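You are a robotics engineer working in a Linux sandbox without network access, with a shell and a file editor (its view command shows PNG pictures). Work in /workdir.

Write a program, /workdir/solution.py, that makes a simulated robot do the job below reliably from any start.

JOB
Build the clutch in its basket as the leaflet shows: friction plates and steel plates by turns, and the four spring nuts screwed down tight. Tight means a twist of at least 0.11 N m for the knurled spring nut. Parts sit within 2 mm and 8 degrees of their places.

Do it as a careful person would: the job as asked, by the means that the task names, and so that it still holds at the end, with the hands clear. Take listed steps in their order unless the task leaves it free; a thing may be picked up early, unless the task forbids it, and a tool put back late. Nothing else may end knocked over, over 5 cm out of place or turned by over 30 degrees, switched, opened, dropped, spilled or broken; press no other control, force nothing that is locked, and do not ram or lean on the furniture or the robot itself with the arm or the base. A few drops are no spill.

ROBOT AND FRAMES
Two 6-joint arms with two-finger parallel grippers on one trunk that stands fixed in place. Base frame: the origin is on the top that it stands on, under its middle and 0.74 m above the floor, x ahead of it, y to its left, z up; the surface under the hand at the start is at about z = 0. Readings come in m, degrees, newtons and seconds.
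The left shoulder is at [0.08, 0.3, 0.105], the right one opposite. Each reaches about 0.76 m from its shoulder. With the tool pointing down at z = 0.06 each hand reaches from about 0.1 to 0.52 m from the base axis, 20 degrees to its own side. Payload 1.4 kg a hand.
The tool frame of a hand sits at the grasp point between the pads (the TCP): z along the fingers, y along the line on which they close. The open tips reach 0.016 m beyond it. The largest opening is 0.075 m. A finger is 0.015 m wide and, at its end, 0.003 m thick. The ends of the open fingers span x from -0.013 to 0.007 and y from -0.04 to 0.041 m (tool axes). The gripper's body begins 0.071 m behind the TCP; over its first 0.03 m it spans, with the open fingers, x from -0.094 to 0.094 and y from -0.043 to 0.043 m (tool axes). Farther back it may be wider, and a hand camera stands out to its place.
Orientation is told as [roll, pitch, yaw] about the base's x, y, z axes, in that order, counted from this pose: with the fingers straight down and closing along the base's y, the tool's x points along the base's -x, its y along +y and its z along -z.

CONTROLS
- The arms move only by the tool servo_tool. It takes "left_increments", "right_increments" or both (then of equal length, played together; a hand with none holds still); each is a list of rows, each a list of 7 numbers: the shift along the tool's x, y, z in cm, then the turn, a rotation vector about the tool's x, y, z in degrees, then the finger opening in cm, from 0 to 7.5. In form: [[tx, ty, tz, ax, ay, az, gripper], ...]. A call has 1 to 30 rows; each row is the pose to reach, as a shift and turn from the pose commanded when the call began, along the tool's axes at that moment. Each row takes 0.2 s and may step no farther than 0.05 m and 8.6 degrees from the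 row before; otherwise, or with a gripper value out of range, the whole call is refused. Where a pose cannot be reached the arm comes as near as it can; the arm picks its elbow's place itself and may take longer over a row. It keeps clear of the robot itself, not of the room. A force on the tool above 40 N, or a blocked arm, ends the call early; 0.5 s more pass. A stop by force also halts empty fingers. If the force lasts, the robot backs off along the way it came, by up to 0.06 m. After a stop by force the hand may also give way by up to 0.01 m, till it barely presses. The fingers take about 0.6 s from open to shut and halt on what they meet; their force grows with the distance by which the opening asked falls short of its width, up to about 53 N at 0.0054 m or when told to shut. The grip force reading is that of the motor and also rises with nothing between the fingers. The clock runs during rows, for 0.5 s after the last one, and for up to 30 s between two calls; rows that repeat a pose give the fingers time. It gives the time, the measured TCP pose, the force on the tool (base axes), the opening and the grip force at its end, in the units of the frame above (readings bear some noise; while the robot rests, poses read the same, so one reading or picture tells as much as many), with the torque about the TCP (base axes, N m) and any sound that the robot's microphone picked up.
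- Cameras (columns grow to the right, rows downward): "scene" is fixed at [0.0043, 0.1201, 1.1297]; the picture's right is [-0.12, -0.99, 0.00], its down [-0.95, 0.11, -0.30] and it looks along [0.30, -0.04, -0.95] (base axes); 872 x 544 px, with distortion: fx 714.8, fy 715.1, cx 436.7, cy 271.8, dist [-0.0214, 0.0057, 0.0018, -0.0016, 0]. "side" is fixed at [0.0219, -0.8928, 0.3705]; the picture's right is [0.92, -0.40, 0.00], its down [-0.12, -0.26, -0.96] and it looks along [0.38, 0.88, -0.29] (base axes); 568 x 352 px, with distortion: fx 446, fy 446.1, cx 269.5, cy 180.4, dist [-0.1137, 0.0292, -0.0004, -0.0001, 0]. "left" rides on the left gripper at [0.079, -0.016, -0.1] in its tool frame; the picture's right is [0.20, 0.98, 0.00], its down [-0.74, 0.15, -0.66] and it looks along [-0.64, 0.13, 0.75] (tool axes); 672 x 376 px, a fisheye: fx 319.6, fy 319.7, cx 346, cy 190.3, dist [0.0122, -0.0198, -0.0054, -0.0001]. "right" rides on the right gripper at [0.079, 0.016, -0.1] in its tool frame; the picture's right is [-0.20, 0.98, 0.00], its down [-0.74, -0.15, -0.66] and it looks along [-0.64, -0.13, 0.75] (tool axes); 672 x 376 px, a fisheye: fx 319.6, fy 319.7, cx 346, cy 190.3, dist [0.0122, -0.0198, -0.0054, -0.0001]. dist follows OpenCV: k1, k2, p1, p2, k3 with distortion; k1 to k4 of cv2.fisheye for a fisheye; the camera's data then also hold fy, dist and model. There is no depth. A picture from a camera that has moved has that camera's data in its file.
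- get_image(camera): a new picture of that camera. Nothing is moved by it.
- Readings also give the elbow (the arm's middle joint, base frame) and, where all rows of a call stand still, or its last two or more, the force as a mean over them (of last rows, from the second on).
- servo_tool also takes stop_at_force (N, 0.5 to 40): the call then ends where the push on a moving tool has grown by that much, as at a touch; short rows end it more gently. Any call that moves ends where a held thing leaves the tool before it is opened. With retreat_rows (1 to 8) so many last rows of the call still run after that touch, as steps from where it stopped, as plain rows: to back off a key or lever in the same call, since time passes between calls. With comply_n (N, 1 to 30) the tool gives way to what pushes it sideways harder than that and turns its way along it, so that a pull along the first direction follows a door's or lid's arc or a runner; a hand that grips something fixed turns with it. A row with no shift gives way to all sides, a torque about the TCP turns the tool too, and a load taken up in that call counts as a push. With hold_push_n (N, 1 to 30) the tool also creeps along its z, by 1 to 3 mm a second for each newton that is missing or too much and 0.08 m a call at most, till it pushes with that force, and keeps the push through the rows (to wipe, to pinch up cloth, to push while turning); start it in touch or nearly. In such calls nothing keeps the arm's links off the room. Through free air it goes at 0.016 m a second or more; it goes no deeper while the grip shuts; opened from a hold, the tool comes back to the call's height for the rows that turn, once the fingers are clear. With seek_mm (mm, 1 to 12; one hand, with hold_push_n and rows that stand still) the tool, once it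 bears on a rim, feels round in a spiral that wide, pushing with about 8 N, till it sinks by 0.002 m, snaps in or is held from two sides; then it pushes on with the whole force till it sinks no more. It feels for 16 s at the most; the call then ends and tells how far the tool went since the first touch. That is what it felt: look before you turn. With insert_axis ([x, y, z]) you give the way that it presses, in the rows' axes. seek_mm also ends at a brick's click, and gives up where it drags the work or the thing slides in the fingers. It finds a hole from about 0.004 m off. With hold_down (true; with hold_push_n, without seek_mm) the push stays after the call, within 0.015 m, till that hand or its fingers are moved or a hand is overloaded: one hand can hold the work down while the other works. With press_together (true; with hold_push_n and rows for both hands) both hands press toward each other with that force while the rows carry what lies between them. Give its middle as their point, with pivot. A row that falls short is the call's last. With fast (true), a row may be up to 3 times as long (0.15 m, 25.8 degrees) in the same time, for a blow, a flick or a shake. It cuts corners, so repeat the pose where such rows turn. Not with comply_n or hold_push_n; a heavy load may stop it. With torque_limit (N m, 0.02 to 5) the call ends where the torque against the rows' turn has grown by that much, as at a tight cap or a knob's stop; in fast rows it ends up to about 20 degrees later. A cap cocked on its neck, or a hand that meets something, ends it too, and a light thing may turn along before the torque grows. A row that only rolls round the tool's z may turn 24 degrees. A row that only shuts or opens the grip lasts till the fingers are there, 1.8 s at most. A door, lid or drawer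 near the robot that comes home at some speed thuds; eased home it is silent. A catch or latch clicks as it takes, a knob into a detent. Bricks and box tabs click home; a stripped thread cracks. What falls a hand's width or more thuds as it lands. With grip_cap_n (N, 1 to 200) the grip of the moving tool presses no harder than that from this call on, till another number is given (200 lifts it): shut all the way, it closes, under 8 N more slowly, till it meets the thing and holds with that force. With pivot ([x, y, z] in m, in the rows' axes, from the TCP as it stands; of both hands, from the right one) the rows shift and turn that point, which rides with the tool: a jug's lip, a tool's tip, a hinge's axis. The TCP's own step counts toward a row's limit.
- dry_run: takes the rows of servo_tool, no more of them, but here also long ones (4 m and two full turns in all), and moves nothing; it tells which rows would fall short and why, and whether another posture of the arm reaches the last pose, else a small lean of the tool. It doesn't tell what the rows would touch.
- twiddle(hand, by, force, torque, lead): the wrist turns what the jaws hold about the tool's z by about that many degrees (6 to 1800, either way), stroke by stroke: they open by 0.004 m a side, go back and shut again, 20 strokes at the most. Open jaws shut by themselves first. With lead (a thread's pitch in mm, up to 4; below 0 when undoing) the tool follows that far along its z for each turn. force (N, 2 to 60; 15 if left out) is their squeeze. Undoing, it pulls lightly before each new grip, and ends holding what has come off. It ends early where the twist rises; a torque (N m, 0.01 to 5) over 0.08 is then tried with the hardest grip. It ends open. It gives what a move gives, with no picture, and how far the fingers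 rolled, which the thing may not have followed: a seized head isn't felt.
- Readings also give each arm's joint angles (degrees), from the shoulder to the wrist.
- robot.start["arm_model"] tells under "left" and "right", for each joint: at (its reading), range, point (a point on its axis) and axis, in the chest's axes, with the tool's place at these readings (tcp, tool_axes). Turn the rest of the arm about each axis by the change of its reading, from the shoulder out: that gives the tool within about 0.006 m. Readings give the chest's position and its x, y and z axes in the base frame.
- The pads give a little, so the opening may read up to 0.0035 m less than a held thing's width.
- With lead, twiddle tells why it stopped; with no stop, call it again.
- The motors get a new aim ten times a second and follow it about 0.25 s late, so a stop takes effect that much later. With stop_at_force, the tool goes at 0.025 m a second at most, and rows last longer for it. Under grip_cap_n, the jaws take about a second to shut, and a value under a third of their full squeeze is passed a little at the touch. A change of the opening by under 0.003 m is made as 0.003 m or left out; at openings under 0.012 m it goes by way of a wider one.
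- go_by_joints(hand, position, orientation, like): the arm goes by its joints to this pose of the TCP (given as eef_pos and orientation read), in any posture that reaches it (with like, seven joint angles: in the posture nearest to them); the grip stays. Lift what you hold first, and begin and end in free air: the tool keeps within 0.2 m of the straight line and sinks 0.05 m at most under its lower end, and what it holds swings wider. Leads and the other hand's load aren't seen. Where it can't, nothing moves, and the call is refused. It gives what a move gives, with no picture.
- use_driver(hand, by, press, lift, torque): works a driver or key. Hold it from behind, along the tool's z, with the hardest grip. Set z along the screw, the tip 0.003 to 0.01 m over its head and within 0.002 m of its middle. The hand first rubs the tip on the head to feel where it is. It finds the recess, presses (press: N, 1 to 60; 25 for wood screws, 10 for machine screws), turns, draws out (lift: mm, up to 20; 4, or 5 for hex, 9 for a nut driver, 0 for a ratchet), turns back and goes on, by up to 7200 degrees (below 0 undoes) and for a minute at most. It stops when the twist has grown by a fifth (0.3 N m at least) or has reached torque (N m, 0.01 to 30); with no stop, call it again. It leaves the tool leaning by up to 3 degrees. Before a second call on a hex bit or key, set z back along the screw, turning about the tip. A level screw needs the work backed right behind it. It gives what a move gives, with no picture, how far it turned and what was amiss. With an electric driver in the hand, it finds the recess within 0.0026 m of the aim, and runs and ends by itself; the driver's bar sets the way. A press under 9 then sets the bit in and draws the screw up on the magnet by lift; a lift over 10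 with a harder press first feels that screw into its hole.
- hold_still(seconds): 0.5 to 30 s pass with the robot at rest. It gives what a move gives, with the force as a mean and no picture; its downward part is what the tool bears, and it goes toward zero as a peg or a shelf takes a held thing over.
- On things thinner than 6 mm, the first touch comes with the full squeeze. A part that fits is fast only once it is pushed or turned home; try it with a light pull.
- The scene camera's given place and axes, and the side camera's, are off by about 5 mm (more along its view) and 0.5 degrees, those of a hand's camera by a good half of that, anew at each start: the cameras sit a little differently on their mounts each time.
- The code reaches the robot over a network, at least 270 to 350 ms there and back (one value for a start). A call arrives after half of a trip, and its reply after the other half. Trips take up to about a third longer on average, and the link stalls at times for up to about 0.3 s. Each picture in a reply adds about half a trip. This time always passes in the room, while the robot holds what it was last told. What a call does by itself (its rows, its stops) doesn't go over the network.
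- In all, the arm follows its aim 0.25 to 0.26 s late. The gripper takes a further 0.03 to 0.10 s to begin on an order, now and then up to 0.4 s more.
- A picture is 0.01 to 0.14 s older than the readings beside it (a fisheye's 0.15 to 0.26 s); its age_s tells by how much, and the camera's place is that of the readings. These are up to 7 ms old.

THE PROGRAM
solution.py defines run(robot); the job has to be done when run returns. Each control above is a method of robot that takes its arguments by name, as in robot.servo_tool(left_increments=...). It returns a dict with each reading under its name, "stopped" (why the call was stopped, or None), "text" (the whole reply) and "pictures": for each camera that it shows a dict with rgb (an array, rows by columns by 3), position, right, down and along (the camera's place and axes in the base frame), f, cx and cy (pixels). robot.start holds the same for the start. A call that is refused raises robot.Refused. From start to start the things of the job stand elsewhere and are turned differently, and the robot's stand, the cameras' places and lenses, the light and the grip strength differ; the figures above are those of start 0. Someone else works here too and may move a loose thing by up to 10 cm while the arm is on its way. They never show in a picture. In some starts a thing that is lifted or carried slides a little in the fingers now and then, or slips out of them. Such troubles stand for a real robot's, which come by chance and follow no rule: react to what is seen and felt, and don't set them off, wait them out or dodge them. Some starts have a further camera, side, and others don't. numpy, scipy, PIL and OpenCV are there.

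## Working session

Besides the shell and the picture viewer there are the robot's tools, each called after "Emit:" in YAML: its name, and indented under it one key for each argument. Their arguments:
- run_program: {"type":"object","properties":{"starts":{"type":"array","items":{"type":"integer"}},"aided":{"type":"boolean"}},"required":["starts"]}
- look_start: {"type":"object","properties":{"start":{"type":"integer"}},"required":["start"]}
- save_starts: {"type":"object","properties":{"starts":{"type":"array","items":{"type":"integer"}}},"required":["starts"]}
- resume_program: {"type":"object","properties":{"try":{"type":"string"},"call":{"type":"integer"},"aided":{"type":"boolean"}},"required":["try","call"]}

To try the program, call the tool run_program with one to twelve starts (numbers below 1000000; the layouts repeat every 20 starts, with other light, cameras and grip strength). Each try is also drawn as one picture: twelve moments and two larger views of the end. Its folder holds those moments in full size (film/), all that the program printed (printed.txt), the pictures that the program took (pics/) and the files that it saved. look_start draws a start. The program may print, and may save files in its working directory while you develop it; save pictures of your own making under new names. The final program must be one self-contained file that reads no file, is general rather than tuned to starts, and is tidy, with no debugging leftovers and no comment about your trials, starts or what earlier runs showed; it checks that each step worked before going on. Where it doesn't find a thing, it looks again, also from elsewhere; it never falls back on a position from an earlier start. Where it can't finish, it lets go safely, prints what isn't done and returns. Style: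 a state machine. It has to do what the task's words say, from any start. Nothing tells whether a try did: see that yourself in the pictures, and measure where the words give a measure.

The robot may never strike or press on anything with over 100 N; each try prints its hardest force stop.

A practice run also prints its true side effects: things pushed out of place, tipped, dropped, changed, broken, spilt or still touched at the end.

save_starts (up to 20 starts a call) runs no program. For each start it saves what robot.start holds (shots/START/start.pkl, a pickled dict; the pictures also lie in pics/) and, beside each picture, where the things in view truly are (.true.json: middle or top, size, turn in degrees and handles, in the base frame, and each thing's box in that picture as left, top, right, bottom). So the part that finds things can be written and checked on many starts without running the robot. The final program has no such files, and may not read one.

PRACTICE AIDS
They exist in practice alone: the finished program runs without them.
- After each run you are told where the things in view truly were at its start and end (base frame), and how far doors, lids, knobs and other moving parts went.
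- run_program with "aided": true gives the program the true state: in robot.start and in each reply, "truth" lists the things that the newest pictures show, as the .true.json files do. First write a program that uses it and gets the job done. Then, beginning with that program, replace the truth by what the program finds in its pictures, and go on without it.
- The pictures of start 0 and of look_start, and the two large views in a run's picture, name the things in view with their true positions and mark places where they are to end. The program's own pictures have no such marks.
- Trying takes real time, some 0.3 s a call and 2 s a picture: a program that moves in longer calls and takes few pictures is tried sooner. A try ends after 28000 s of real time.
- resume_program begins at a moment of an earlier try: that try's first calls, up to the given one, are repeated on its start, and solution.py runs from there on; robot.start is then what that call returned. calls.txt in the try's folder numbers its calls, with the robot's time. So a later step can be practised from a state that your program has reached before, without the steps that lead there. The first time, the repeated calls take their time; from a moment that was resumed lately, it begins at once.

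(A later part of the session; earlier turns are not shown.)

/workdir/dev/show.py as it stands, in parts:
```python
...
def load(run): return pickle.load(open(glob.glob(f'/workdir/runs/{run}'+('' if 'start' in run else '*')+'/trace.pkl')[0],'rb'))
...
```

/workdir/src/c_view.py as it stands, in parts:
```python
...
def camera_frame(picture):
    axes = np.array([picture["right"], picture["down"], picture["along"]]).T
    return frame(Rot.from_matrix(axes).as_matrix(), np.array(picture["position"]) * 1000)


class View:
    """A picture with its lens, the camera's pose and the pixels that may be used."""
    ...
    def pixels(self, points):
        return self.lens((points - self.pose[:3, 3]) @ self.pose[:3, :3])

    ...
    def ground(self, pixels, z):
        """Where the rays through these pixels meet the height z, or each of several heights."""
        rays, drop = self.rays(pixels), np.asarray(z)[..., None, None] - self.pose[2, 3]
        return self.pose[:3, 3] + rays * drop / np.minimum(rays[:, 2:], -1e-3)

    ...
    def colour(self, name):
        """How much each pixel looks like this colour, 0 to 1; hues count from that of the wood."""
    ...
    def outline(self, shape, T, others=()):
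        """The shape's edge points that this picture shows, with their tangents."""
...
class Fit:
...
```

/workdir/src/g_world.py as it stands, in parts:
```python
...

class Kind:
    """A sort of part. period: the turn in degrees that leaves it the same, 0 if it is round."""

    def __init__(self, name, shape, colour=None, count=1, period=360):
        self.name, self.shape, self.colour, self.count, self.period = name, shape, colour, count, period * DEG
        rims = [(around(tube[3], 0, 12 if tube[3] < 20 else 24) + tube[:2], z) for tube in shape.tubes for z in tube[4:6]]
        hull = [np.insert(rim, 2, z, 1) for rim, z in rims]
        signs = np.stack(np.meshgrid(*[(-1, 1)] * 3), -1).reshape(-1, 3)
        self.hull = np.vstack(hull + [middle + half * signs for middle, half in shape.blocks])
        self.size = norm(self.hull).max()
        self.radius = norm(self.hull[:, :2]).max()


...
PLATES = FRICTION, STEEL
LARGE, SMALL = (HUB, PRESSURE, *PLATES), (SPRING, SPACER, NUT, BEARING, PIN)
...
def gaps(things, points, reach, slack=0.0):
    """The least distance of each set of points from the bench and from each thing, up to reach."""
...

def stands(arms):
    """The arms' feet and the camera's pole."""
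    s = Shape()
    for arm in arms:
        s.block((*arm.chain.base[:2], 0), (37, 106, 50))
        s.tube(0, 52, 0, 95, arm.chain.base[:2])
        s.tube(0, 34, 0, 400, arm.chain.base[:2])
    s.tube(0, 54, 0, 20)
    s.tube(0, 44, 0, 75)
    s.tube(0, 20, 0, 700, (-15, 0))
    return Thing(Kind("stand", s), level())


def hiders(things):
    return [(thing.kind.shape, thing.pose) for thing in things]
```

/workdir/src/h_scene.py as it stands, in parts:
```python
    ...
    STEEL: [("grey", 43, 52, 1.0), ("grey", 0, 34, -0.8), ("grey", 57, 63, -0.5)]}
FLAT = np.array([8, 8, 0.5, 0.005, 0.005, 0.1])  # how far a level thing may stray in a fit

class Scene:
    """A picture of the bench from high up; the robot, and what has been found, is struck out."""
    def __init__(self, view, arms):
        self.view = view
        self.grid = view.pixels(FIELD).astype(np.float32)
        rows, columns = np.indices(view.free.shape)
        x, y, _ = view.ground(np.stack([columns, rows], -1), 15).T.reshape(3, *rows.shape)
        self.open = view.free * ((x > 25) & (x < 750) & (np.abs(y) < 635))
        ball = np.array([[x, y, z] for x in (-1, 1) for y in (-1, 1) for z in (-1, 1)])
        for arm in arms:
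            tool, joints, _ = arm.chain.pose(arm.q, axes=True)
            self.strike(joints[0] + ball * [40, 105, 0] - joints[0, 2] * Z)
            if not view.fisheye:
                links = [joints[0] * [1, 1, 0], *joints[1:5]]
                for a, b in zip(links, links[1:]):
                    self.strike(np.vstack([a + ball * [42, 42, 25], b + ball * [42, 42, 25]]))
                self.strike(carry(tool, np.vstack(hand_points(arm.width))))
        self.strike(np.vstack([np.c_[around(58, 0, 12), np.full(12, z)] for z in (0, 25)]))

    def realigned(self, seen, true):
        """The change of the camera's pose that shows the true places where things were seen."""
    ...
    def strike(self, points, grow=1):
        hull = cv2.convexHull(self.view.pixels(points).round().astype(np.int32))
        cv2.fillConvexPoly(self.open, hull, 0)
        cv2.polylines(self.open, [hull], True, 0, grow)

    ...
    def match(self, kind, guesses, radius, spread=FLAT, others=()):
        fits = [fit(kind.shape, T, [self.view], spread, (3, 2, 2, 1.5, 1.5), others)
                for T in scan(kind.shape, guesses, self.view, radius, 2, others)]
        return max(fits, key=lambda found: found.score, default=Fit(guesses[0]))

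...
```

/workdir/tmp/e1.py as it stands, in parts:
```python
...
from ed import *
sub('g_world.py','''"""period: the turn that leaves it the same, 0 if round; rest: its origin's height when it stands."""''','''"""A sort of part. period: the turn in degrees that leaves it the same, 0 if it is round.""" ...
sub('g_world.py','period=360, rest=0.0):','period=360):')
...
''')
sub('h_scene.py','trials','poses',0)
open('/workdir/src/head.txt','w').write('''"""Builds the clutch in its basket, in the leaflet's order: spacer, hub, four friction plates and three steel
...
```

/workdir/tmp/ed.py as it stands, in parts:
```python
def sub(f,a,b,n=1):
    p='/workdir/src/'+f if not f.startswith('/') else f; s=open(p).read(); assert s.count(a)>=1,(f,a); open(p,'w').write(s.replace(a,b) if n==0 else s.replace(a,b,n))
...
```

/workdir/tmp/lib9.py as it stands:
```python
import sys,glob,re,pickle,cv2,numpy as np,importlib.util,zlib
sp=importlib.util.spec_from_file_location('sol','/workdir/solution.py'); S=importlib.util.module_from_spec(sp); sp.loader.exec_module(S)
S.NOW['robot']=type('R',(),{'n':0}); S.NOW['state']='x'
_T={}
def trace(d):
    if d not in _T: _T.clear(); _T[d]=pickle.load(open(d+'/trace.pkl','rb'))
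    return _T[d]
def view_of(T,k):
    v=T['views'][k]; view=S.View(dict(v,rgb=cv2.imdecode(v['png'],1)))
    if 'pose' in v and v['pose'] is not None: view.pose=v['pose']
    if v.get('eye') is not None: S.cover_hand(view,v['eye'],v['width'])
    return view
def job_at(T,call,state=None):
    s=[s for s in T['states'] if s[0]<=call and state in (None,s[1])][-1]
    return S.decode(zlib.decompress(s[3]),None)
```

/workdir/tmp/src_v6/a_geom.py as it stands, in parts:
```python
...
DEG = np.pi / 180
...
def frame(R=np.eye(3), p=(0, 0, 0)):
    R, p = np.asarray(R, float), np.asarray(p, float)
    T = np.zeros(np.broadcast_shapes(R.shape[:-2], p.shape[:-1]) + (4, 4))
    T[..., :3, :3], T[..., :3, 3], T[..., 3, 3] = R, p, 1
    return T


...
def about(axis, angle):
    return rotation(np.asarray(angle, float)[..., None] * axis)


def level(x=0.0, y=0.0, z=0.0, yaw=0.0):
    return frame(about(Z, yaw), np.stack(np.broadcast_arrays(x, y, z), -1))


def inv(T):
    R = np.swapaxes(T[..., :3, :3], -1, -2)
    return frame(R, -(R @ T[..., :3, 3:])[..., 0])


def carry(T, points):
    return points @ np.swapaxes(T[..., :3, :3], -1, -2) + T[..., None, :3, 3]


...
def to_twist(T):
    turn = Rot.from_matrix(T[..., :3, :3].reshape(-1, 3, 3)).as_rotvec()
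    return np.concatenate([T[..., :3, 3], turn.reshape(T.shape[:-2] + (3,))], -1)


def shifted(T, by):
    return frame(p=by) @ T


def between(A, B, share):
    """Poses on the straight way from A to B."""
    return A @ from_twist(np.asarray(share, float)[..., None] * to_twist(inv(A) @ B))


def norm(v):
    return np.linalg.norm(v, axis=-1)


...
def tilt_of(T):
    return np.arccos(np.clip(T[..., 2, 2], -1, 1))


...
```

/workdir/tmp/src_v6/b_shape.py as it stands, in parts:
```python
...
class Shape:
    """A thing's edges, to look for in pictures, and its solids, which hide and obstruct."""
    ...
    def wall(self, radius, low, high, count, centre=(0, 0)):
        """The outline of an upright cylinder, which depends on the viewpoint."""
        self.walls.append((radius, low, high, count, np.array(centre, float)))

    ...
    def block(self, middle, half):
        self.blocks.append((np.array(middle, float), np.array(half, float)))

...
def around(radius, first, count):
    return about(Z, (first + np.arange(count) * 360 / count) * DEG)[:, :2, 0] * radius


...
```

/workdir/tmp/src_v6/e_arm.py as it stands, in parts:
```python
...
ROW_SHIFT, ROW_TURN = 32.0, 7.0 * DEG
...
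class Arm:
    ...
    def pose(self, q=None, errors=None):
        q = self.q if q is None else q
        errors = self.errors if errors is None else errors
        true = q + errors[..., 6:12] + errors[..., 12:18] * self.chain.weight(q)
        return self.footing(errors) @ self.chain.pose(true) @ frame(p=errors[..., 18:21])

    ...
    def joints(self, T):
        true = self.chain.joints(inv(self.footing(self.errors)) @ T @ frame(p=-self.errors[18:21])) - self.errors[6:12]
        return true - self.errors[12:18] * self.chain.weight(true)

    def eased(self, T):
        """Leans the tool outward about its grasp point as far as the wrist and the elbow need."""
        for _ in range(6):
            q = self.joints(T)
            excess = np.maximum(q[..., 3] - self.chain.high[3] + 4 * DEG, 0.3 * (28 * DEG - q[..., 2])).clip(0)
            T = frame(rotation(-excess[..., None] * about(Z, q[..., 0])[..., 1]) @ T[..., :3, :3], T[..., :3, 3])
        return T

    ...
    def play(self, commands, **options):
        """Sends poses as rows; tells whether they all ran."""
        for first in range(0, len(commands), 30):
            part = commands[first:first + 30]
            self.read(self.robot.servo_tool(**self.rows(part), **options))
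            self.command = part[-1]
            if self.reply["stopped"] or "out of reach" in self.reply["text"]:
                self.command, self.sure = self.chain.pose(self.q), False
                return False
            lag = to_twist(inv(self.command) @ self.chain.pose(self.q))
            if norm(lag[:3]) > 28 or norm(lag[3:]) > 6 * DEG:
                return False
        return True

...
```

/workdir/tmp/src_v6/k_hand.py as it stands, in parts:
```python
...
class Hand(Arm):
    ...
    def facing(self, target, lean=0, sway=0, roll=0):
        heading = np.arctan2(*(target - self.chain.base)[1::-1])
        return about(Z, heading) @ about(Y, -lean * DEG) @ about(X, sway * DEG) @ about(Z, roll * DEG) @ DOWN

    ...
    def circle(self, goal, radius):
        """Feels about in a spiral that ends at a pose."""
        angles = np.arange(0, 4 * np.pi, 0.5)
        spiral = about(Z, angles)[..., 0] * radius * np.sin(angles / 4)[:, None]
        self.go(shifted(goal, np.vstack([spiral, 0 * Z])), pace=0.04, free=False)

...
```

View /workdir/tmp/a.png

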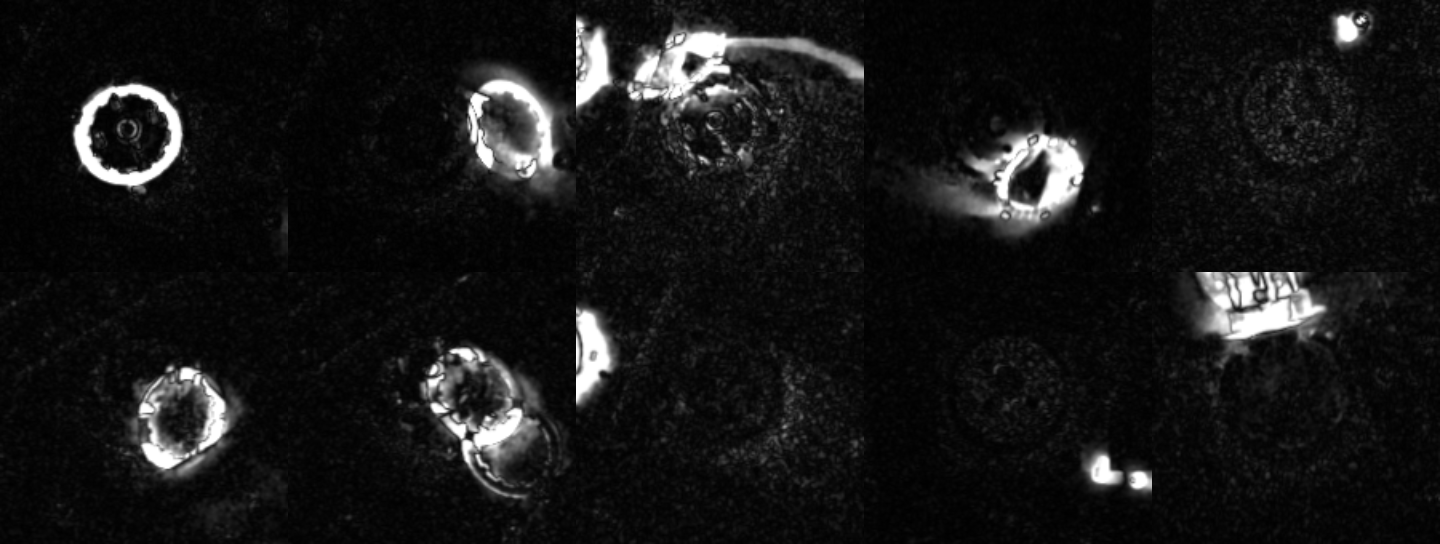

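```bash
cd /workdir && sed -n 1,33p src/c_view.py && sed -n 101,187p src/c_view.py | grep -v "^$" | head -75; cat > tmp/wall.py <<'E'
from lib9 import *
for f in sorted(glob.glob('/workdir/shots/*/start.pkl'))[:40]:
    st=pickle.load(open(f,'rb')); v=S.View(st['pictures']['scene'])
    xs=np.arange(560,1000,2.); ys=np.arange(-600,601,20.)
    G=np.stack(np.meshgrid(xs,ys,0,indexing='ij'),-1)[:,:,0]; P=v.pixels(G).astype(np.float32)
    W=cv2.remap(v.colour('wood'),P,None,cv2.INTER_LINEAR); In=cv2.remap(np.ones(v.free.shape,np.float32),P,None,cv2.INTER_LINEAR)
    prof=W.sum(1)/(In.sum(1)+1); k=np.flatnonzero(prof>0.25)
    print(f.split('/')[-2],int(xs[k[-1]]),int(In[k[-1]].sum()),end=' | ')
E
cd tmp; python3 wall.py
```

```text
from b_shape import *


# ---------------------------------------------------------------- fitting shapes to pictures

WOOD = np.array([0.17, 0.32])  # its usual log ratios of red to green and of green to blue


def camera_frame(picture):
    axes = np.array([picture["right"], picture["down"], picture["along"]]).T
    return frame(Rot.from_matrix(axes).as_matrix(), np.array(picture["position"]) * 1000)


class View:
    """A picture with its lens, the camera's pose and the pixels that may be used."""

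    def __init__(self, picture):
        self.rgb = picture["rgb"]
        self.size = np.array(self.rgb.shape[1::-1])
        self.focal = np.array([picture["f"], picture.get("fy", picture["f"])])
        self.centre = np.array([picture["cx"], picture["cy"]])
        self.dist = np.array(picture.get("dist", [0.0] * 5), float)
        self.fisheye = picture.get("model") == "fisheye"
        self.pose = camera_frame(picture)
        self.tone = cv2.GaussianBlur(np.sqrt(self.rgb.astype(np.float32) + 10) * 22, (0, 0), 0.6)
        self.free = np.ones(self.rgb.shape[:2], np.uint8)
        self.directions = self.colours = None

    def lens(self, points):
        """Pixels of points that are given in the camera's frame."""
        d, flat = self.dist, points[..., :2]
        if self.fisheye:
            radius = norm(flat) + 1e-9
            keep[keep] = ~other.hides(local[1:], local[0])
        return points[keep], tangents[keep]
    def normals(self, T, points, tangents):
        """Pixels of edge points, the edge's normal there, and its shift per twist of the shape."""
        near = self.pixels(carry(T, points + 0.01 * np.r_[[0 * X], np.eye(3)][:, None]))
        slope = np.moveaxis(near[1:] - near[0], 0, 1) / 0.01
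        normals = unit((tangents[:, None] @ slope)[:, 0, ::-1] * [-1, 1])
        shift = (slope @ normals[..., None])[..., 0]
        return near[0], normals, np.c_[shift, np.cross(points, shift)]
    def nearest_edges(self, pixels, normals, reach):
        """The distance along each normal to the best edge within reach, and its strength."""
        steps = np.arange(-np.ceil(reach) - 2, np.ceil(reach) + 2.1, 0.5)
        profile = 0
        for aside in (-1, 0, 1):
            at = (pixels + aside * normals[:, ::-1] * [1, -1])[:, None] + normals[:, None] * steps[:, None]
            profile = profile + cv2.remap(self.tone, at.astype(np.float32), None, cv2.INTER_CUBIC,
                                          borderMode=cv2.BORDER_REPLICATE) / 3
        slope = norm(profile[:, 2:] - profile[:, :-2])
        before, here, after = slope[:, :-2], slope[:, 1:-1], slope[:, 2:]
        offset = steps[2:-2] + 0.25 * (before - after) / np.minimum(before - 2 * here + after, -1e-6)
        peak = (here >= before) & (here > after) & (np.abs(offset) <= reach)
        offset, strength = offset * peak, here ** 2 / (here ** 2 + 100) * peak
        best = np.arange(len(pixels)), (strength * np.exp(-(offset / reach) ** 2)).argmax(1)
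        return offset[best], strength[best]
    def agreement(self, pixels, normals):
        """How well the picture has edges with these normals at these pixels, on average."""
        if self.directions is None:
            smooth = cv2.GaussianBlur(self.tone, (0, 0), 0.8)
            gx, gy = cv2.Sobel(smooth, cv2.CV_32F, 1, 0) / 8, cv2.Sobel(smooth, cv2.CV_32F, 0, 1) / 8
            xx, xy, yy = (gx * gx).sum(2), (gx * gy).sum(2), (gy * gy).sum(2)
            maps = np.array([cv2.GaussianBlur(((xx * c * c + 2 * xy * c * s + yy * s * s) / (xx + yy + 25)) ** 2, (0, 0), 1.2)
                             for c, s in around(1, 0, 16)[:8].astype(np.float32)])
            self.directions = (maps - maps.mean(0)) * self.free
        bins = np.round(np.arctan2(normals[:, 1], normals[:, 0]) / (np.pi / 8)).astype(int) % 8
        column, row = np.moveaxis(np.clip(pixels.round().astype(int), 0, self.size - 1), -1, 0)
        return self.directions[bins, row, column].mean(-1)
    def likeness(self, shape, T, others=()):
        """How well the picture's edges agree with a shape at this pose."""
        points, tangents = self.outline(shape, T, others)
        return self.agreement(*self.normals(T, points, tangents)[:2]) if len(points) >= 8 else 0.0
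class Fit:
    def __init__(self, pose, score=0.0, information=None, count=0):
        self.pose, self.score, self.information, self.count = pose, score, information, count
def fit(shape, T, views, spread, reaches=(6, 4, 3, 2, 2, 1.5, 1.5), others=()):
    """Draws a shape onto the edges of the pictures; spread: how far it may stray, as a twist."""
    start, prior = T, np.diag(np.asarray(spread, float) ** -2)
    for step, reach in enumerate(reaches):
        if step % 3 == 0:
            seen = [(view, *view.outline(shape, T, others)) for view in views]
            seen = [item for item in seen if len(item[1]) >= 8]
        if not seen:
            return Fit(T)
        found = []
        for view, points, tangents in seen:
            pixels, normals, slope = view.normals(T, points, tangents)
            found.append((slope, *view.nearest_edges(pixels, normals, reach)))
        slope, offset, strength = map(np.concatenate, zip(*found))
        strayed, change = to_twist(inv(start) @ T), np.zeros(6)
        for _ in range(4):
            weighed = slope.T * strength / (1 + ((offset - slope @ change) / (0.3 * reach)) ** 2)
            change = np.linalg.solve(weighed @ slope + prior, weighed @ offset - prior @ strayed)
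        T = T @ from_twist(change)
    score = np.mean(strength * np.exp(-(offset - slope @ change) ** 2 / 0.8))
    return Fit(T, score, weighed @ slope, len(offset))
def scan(shape, guesses, view, radius, step, others=(), keep=3):
    """Slides each guessed pose about on the level, and gives the best matches."""
    ticks = np.arange(-radius, radius + 0.01, step)
    shifts = np.stack(np.meshgrid(ticks, ticks, 0), -1).reshape(-1, 3)
    ranked = []
    for T in guesses:
        points, tangents = view.outline(shape, T, others)
        if len(points) >= 8:
            thin = max(1, len(points) // 120)
            normals = view.normals(T, points[::thin], tangents[::thin])[1]
            scores = view.agreement(view.pixels(carry(T, points[::thin]) + shifts[:, None]), normals)
0 892 33 | 1 742 61 | 10 878 1 | 100 796 28 | 101 858 2 | 102 804 49 | 103 744 61 | 104 960 27 | 105 816 60 | 106 796 13 | 107 910 36 | 108 874 5 | 109 888 28 | 11 878 37 | 110 874 6 | 111 972 2 | 112 880 36 | 113 758 48 | 114 810 2 | 115 750 51 | 116 998 48 | 117 826 1 | 118 838 9 | 119 672 48 | 12 740 56 | 120 750 57 | 121 738 61 | 122 748 61 | 123 998 23 | 124 758 43 | 125 898 46 | 126 908 36 | 127 748 55 | 128 896 22 | 129 862 14 | 13 806 9 | 130 988 1 | 131 814 6 | 132 930 29 | 133 878 29 | 
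```

```bash
cd /workdir && cp -r src tmp/src_v7 && cat > tmp/e2.py <<'E'
import sys; sys.path.insert(0,'/workdir/tmp')
from ed import *
# arm: bridge a command that lies far from the first row
sub('e_arm.py','''        """Sends poses as rows; tells whether they all ran."""
''','''        """Sends poses as rows, after as many as lead to the first; tells whether they all ran."""
        gap = to_twist(inv(self.command) @ commands[0])
        count = int(max(norm(gap[:3]) / (1.3 * ROW_SHIFT), norm(gap[3:]) / (1.15 * ROW_TURN)))
        if count:
            commands = np.concatenate([between(self.command, commands[0], np.arange(1, count + 1) / (count + 1)), commands])
''')
sub('g_world.py','''"""The arms' feet and the camera's pole."""
    s = Shape()
''','''"""The arms' feet, the camera's pole, and the far end of the work space, where there may be a wall."""
    s = Shape()
    s.block((DEPTH + 100, 0, 0), (100, 1000, 700))
''')
sub('g_world.py','''class Kind:''','''DEPTH = 730.0  # of the work space


class Kind:''')
sub('g_world.py','''def stands(arms):''','''def landed(kind, T, way, things):
    """Where a part comes to rest that sinks along a line through its pose, from over the clutch."""
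    poses = shifted(T, way / way[2] * (np.arange(0, 130, 2.0) - T[2, 3])[:, None])
    blocked = gaps(things, carry(poses, kind.hull), 1).min(0) < -1.5
    return poses[min(np.flatnonzero(blocked).max(initial=0) + 1, len(poses) - 1)]


def stands(arms):''')
sub('h_scene.py','(x < 750)','(x < DEPTH)')
sub('h_scene.py','''        self.strike(np.vstack([np.c_[around(58, 0, 12), np.full(12, z)] for z in (0, 25)]))
''','''        self.strike(np.vstack([np.c_[around(58, 0, 12), np.full(12, z)] for z in (0, 25)]))
        self.bench = self.open.copy()
''')
sub('h_scene.py','''FLAT = np''','''LEANS = np.array([frame(about(Z, heading) @ about(Y, tilt * DEG)) for tilt in range(0, 81, 8)
                  for heading in np.linspace(0, 2 * np.pi, 1 + tilt // 3, endpoint=False)])
FLAT = np''')
open('/workdir/src/h_scene.py','a').write('''
    def news(self, kind, earlier):
        """How much each pixel has taken on a part's colour since an earlier scene, 0 to 1."""
        now, then = (np.log(cv2.GaussianBlur(scene.view.rgb.astype(np.float32), (0, 0), 0.8) + 10) for scene in (self, earlier))
        change = np.abs(now - then - np.median(now - then, (0, 1))).max(-1)
        return np.clip(change / 0.08 - 0.7, 0, 1) * self.view.colour(kind.colour) * self.bench * earlier.bench

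    def fallen(self, kind, earlier, near, things):
        """The likeliest poses of a part that has left the fingers near a point since an earlier scene, however it lies."""
        view, signs, eye = self.view, self.news(kind, earlier), self.view.pose[:3, 3]
        scale = view.focal[0] / norm(near - eye)
        shares = cv2.blur(signs, (int(2 * kind.radius * scale) + 1,) * 2)
        pixels = np.moveaxis(np.indices(signs.shape)[::-1], 0, -1)
        best = np.unravel_index((shares / (1 + (norm(pixels - view.pixels(near)) / scale / 250) ** 2)).argmax(), shares.shape)
        at = view.ground(pixels[best], 30)[0]
        if shares[best] < (0.3 if kind in SMALL else 0.08):
            return []
        if kind in SMALL:
            return [landed(kind, level(*at), eye - at, things)]
        shifts = np.moveaxis(np.mgrid[-30:31, -30:31], 0, -1).reshape(-1, 1, 1, 2)
        rings = np.array([np.c_[around(radius, 0, 36), np.full(36, 2)] for radius in (45, 50, 61, 32)])
        rated = []
        for T in shifted(LEANS, at):
            column, row = np.moveaxis(np.clip(view.pixels(carry(T, rings)).round().astype(int) + shifts, 0, view.size - 1), -1, 0)
            scores = signs[row, column].mean(-1) @ [0.5, 0.5, -0.3, -0.3 if kind in PLATES else 0]
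            rated.append((scores.max(), frame(T[:3, :3], view.ground(view.pixels(at) + shifts[scores.argmax()], 30)[0])))
        fits = []
        for share, T in sorted(rated, key=lambda item: -item[0])[:24]:
            T = landed(kind, T, eye - at, things)
            found = self.match(kind, T @ level(yaw=np.arange(0, kind.period, 6 * DEG)), 4, [3, 3, 3, 0.1, 0.1, 0.1], hiders(things))
            T = landed(kind, found.pose, eye - at, things)
            fits.append(Fit(T, found.score + 0.5 * share - T[2, 3] / 300))
        self.fits = sorted(fits, key=lambda found: -found.score)
        return [found.pose for found in self.fits[:4] if found.score > 0.4]
''')
E
python3 tmp/e2.py; python3 dev/mk.py >/dev/null; cat > tmp/fal.py <<'E'
from lib9 import *
import time
cases=pickle.load(open(f'/workdir/tmp/cases_{sys.argv[1]}.pkl','rb')); tiles=[]
def scene(T,k):
    job=job_at(T,T['views'][k]['call']); v=view_of(T,k); v.pose=S.camera_frame(T['views'][k])@job.correction
    for h in job.hands: h.q=h.joints(h.eased(S.frame(h.facing(h.bays[0],10),h.bays[0])))
    return S.Scene(v,job.hands)
for d,call,b,a,l in cases:
    if len(sys.argv)>2 and d[-3:] not in sys.argv[2:]: continue
    T=trace(d); job=job_at(T,call,'recover'); part=job.part; kind=part.kind
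    near=(job.hand.pose()@job.hand.held)[:3,3]*[1,1,0.3]
    A,B=scene(T,a),scene(T,b); A.fits=[]; t0=time.time()
    things=[t for t in job.things[1:] if t is not part and (t.kind not in S.SMALL or t.close)]
    P=A.fallen(kind,B,near,things)
    print(d[-3:],a,kind.name,near.round(),'%.1fs'%(time.time()-t0),[(p[:3,3].round().tolist(),round(S.tilt_of(p)/S.DEG)) for p in P[:2]],[round(float(f.score),2) for f in A.fits[:3]])
    c=A.view.pixels(P[0][:3,3] if P else near); k=2.0
    t=cv2.resize(cv2.getRectSubPix(A.view.rgb,(120,120),tuple(map(float,c))),None,fx=k,fy=k,interpolation=cv2.INTER_CUBIC)[...,::-1].copy()
    for p in P[:1]:
        for q in A.view.pixels(S.carry(p,A.view.outline(kind.shape,p)[0][::2])): cv2.circle(t,tuple(((q-c+60)*k).round().astype(int)),1,(0,255,0),-1)
    cv2.putText(t,'%s v%d'%(d[-3:],a),(3,15),0,0.5,(0,255,255),1); tiles.append(t)
while len(tiles)%6: tiles.append(tiles[0]*0)
cv2.imwrite('/workdir/tmp/a.png',np.vstack([np.hstack(tiles[i:i+6]) for i in range(0,len(tiles),6)]))
E
rm -f tmp/a.png; cd tmp; python3 fal.py 039
```

```text
160 32 hub [370.  46.  29.] 3.7s [] [0.33, 0.33, 0.32]
160 65 steel plate [318.  60.  38.] 2.2s [([320.0, 62.0, 54.0], 5), ([320.0, 62.0, 56.0], 7)] [0.86, 0.86, 0.83]
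160 76 steel plate [358. -26.  38.] 2.2s [([357.0, -24.0, 42.0], 40), ([357.0, -24.0, 40.0], 38)] [0.79, 0.7, 0.65]
161 30 hub [423.  -8.  29.] 3.9s [([405.0, -3.0, 42.0], 29), ([398.0, -10.0, 48.0], 66)] [0.66, 0.65, 0.64]
162 44 steel plate [264. -60.  34.] 2.1s [([263.0, -61.0, 10.0], 2), ([263.0, -61.0, 10.0], 2)] [1.2, 1.19, 1.19]
162 64 friction plate [285. 152.  38.] 2.4s [([304.0, 136.0, 50.0], 44), ([307.0, 137.0, 50.0], 48)] [0.89, 0.71, 0.67]
162 81 friction plate [360. 176.  35.] 3.3s [([365.0, 176.0, 22.0], 14), ([365.0, 176.0, 22.0], 13)] [1.11, 1.09, 1.01]
163 61 friction plate [369. 116.  37.] 3.2s [([374.0, 116.0, 22.0], 6), ([374.0, 116.0, 22.0], 6)] [1.08, 1.07, 1.06]
163 91 friction plate [408. 102.  29.] 3.5s [([403.0, 96.0, 24.0], 14), ([404.0, 96.0, 22.0], 13)] [1.07, 1.05, 0.83]
164 52 friction plate [344. 138.  41.] 3.3s [([350.0, 127.0, 42.0], 46), ([350.0, 127.0, 42.0], 45)] [1.06, 0.98, 0.69]
165 30 hub [429.  42.  30.] 4.9s [([370.0, 57.0, 50.0], 71), ([377.0, 56.0, 42.0], 54)] [0.66, 0.64, 0.64]
168 54 steel plate [ 346. -235.   27.] 2.5s [([346.0, -235.0, 16.0], 1), ([346.0, -235.0, 16.0], 2)] [1.18, 1.16, 1.14]
169 34 hub [422.  38.  29.] 4.8s [([385.0, 47.0, 38.0], 34), ([392.0, 51.0, 34.0], 40)] [0.59, 0.59, 0.58]
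169 95 pressure plate [ 443. -134.   29.] 4.1s [([439.0, -138.0, 16.0], 9), ([439.0, -138.0, 16.0], 8)] [1.15, 1.14, 1.14]
169 114 pin [368.  -2.  26.] 0.1s [([358.0, -34.0, 12.0], 0)] []
172 51 friction plate [313. 180.  33.] 3.0s [([318.0, 180.0, 20.0], 12), ([318.0, 180.0, 20.0], 12)] [1.11, 1.11, 1.02]
172 62 steel plate [298. -55.  39.] 2.8s [([314.0, -52.0, 48.0], 65), ([315.0, -48.0, 62.0], 64)] [0.82, 0.51, 0.5]
172 96 friction plate [309.   6.  38.] 0.1s [] []
172 100 steel plate [325. -35.  39.] 2.5s [([322.0, -53.0, 78.0], 33), ([322.0, -52.0, 78.0], 33)] [0.84, 0.79, 0.61]
174 72 friction plate [258. 221.  23.] 2.9s [([261.0, 225.0, 18.0], 1), ([261.0, 225.0, 18.0], 1)] [1.14, 1.14, 1.13]
174 93 pressure plate [ 397. -137.   31.] 3.6s [([396.0, -141.0, 18.0], 10), ([396.0, -141.0, 18.0], 10)] [1.11, 1.11, 1.1]
178 31 hub [406.  71.  33.] 4.6s [([438.0, 89.0, 2.0], 0), ([438.0, 89.0, 2.0], 1)] [1.07, 1.06, 1.04]
178 90 pressure plate [ 455. -141.   29.] 3.7s [([452.0, -146.0, 14.0], 6), ([452.0, -146.0, 14.0], 7)] [1.16, 1.16, 1.14]
178 122 pin [255. -37.  31.] 0.1s [([223.0, -46.0, 12.0], 0)] []
179 33 hub [342.  53.  30.] 4.1s [([320.0, 55.0, 48.0], 65), ([323.0, 54.0, 44.0], 59)] [0.75, 0.68, 0.66]
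```

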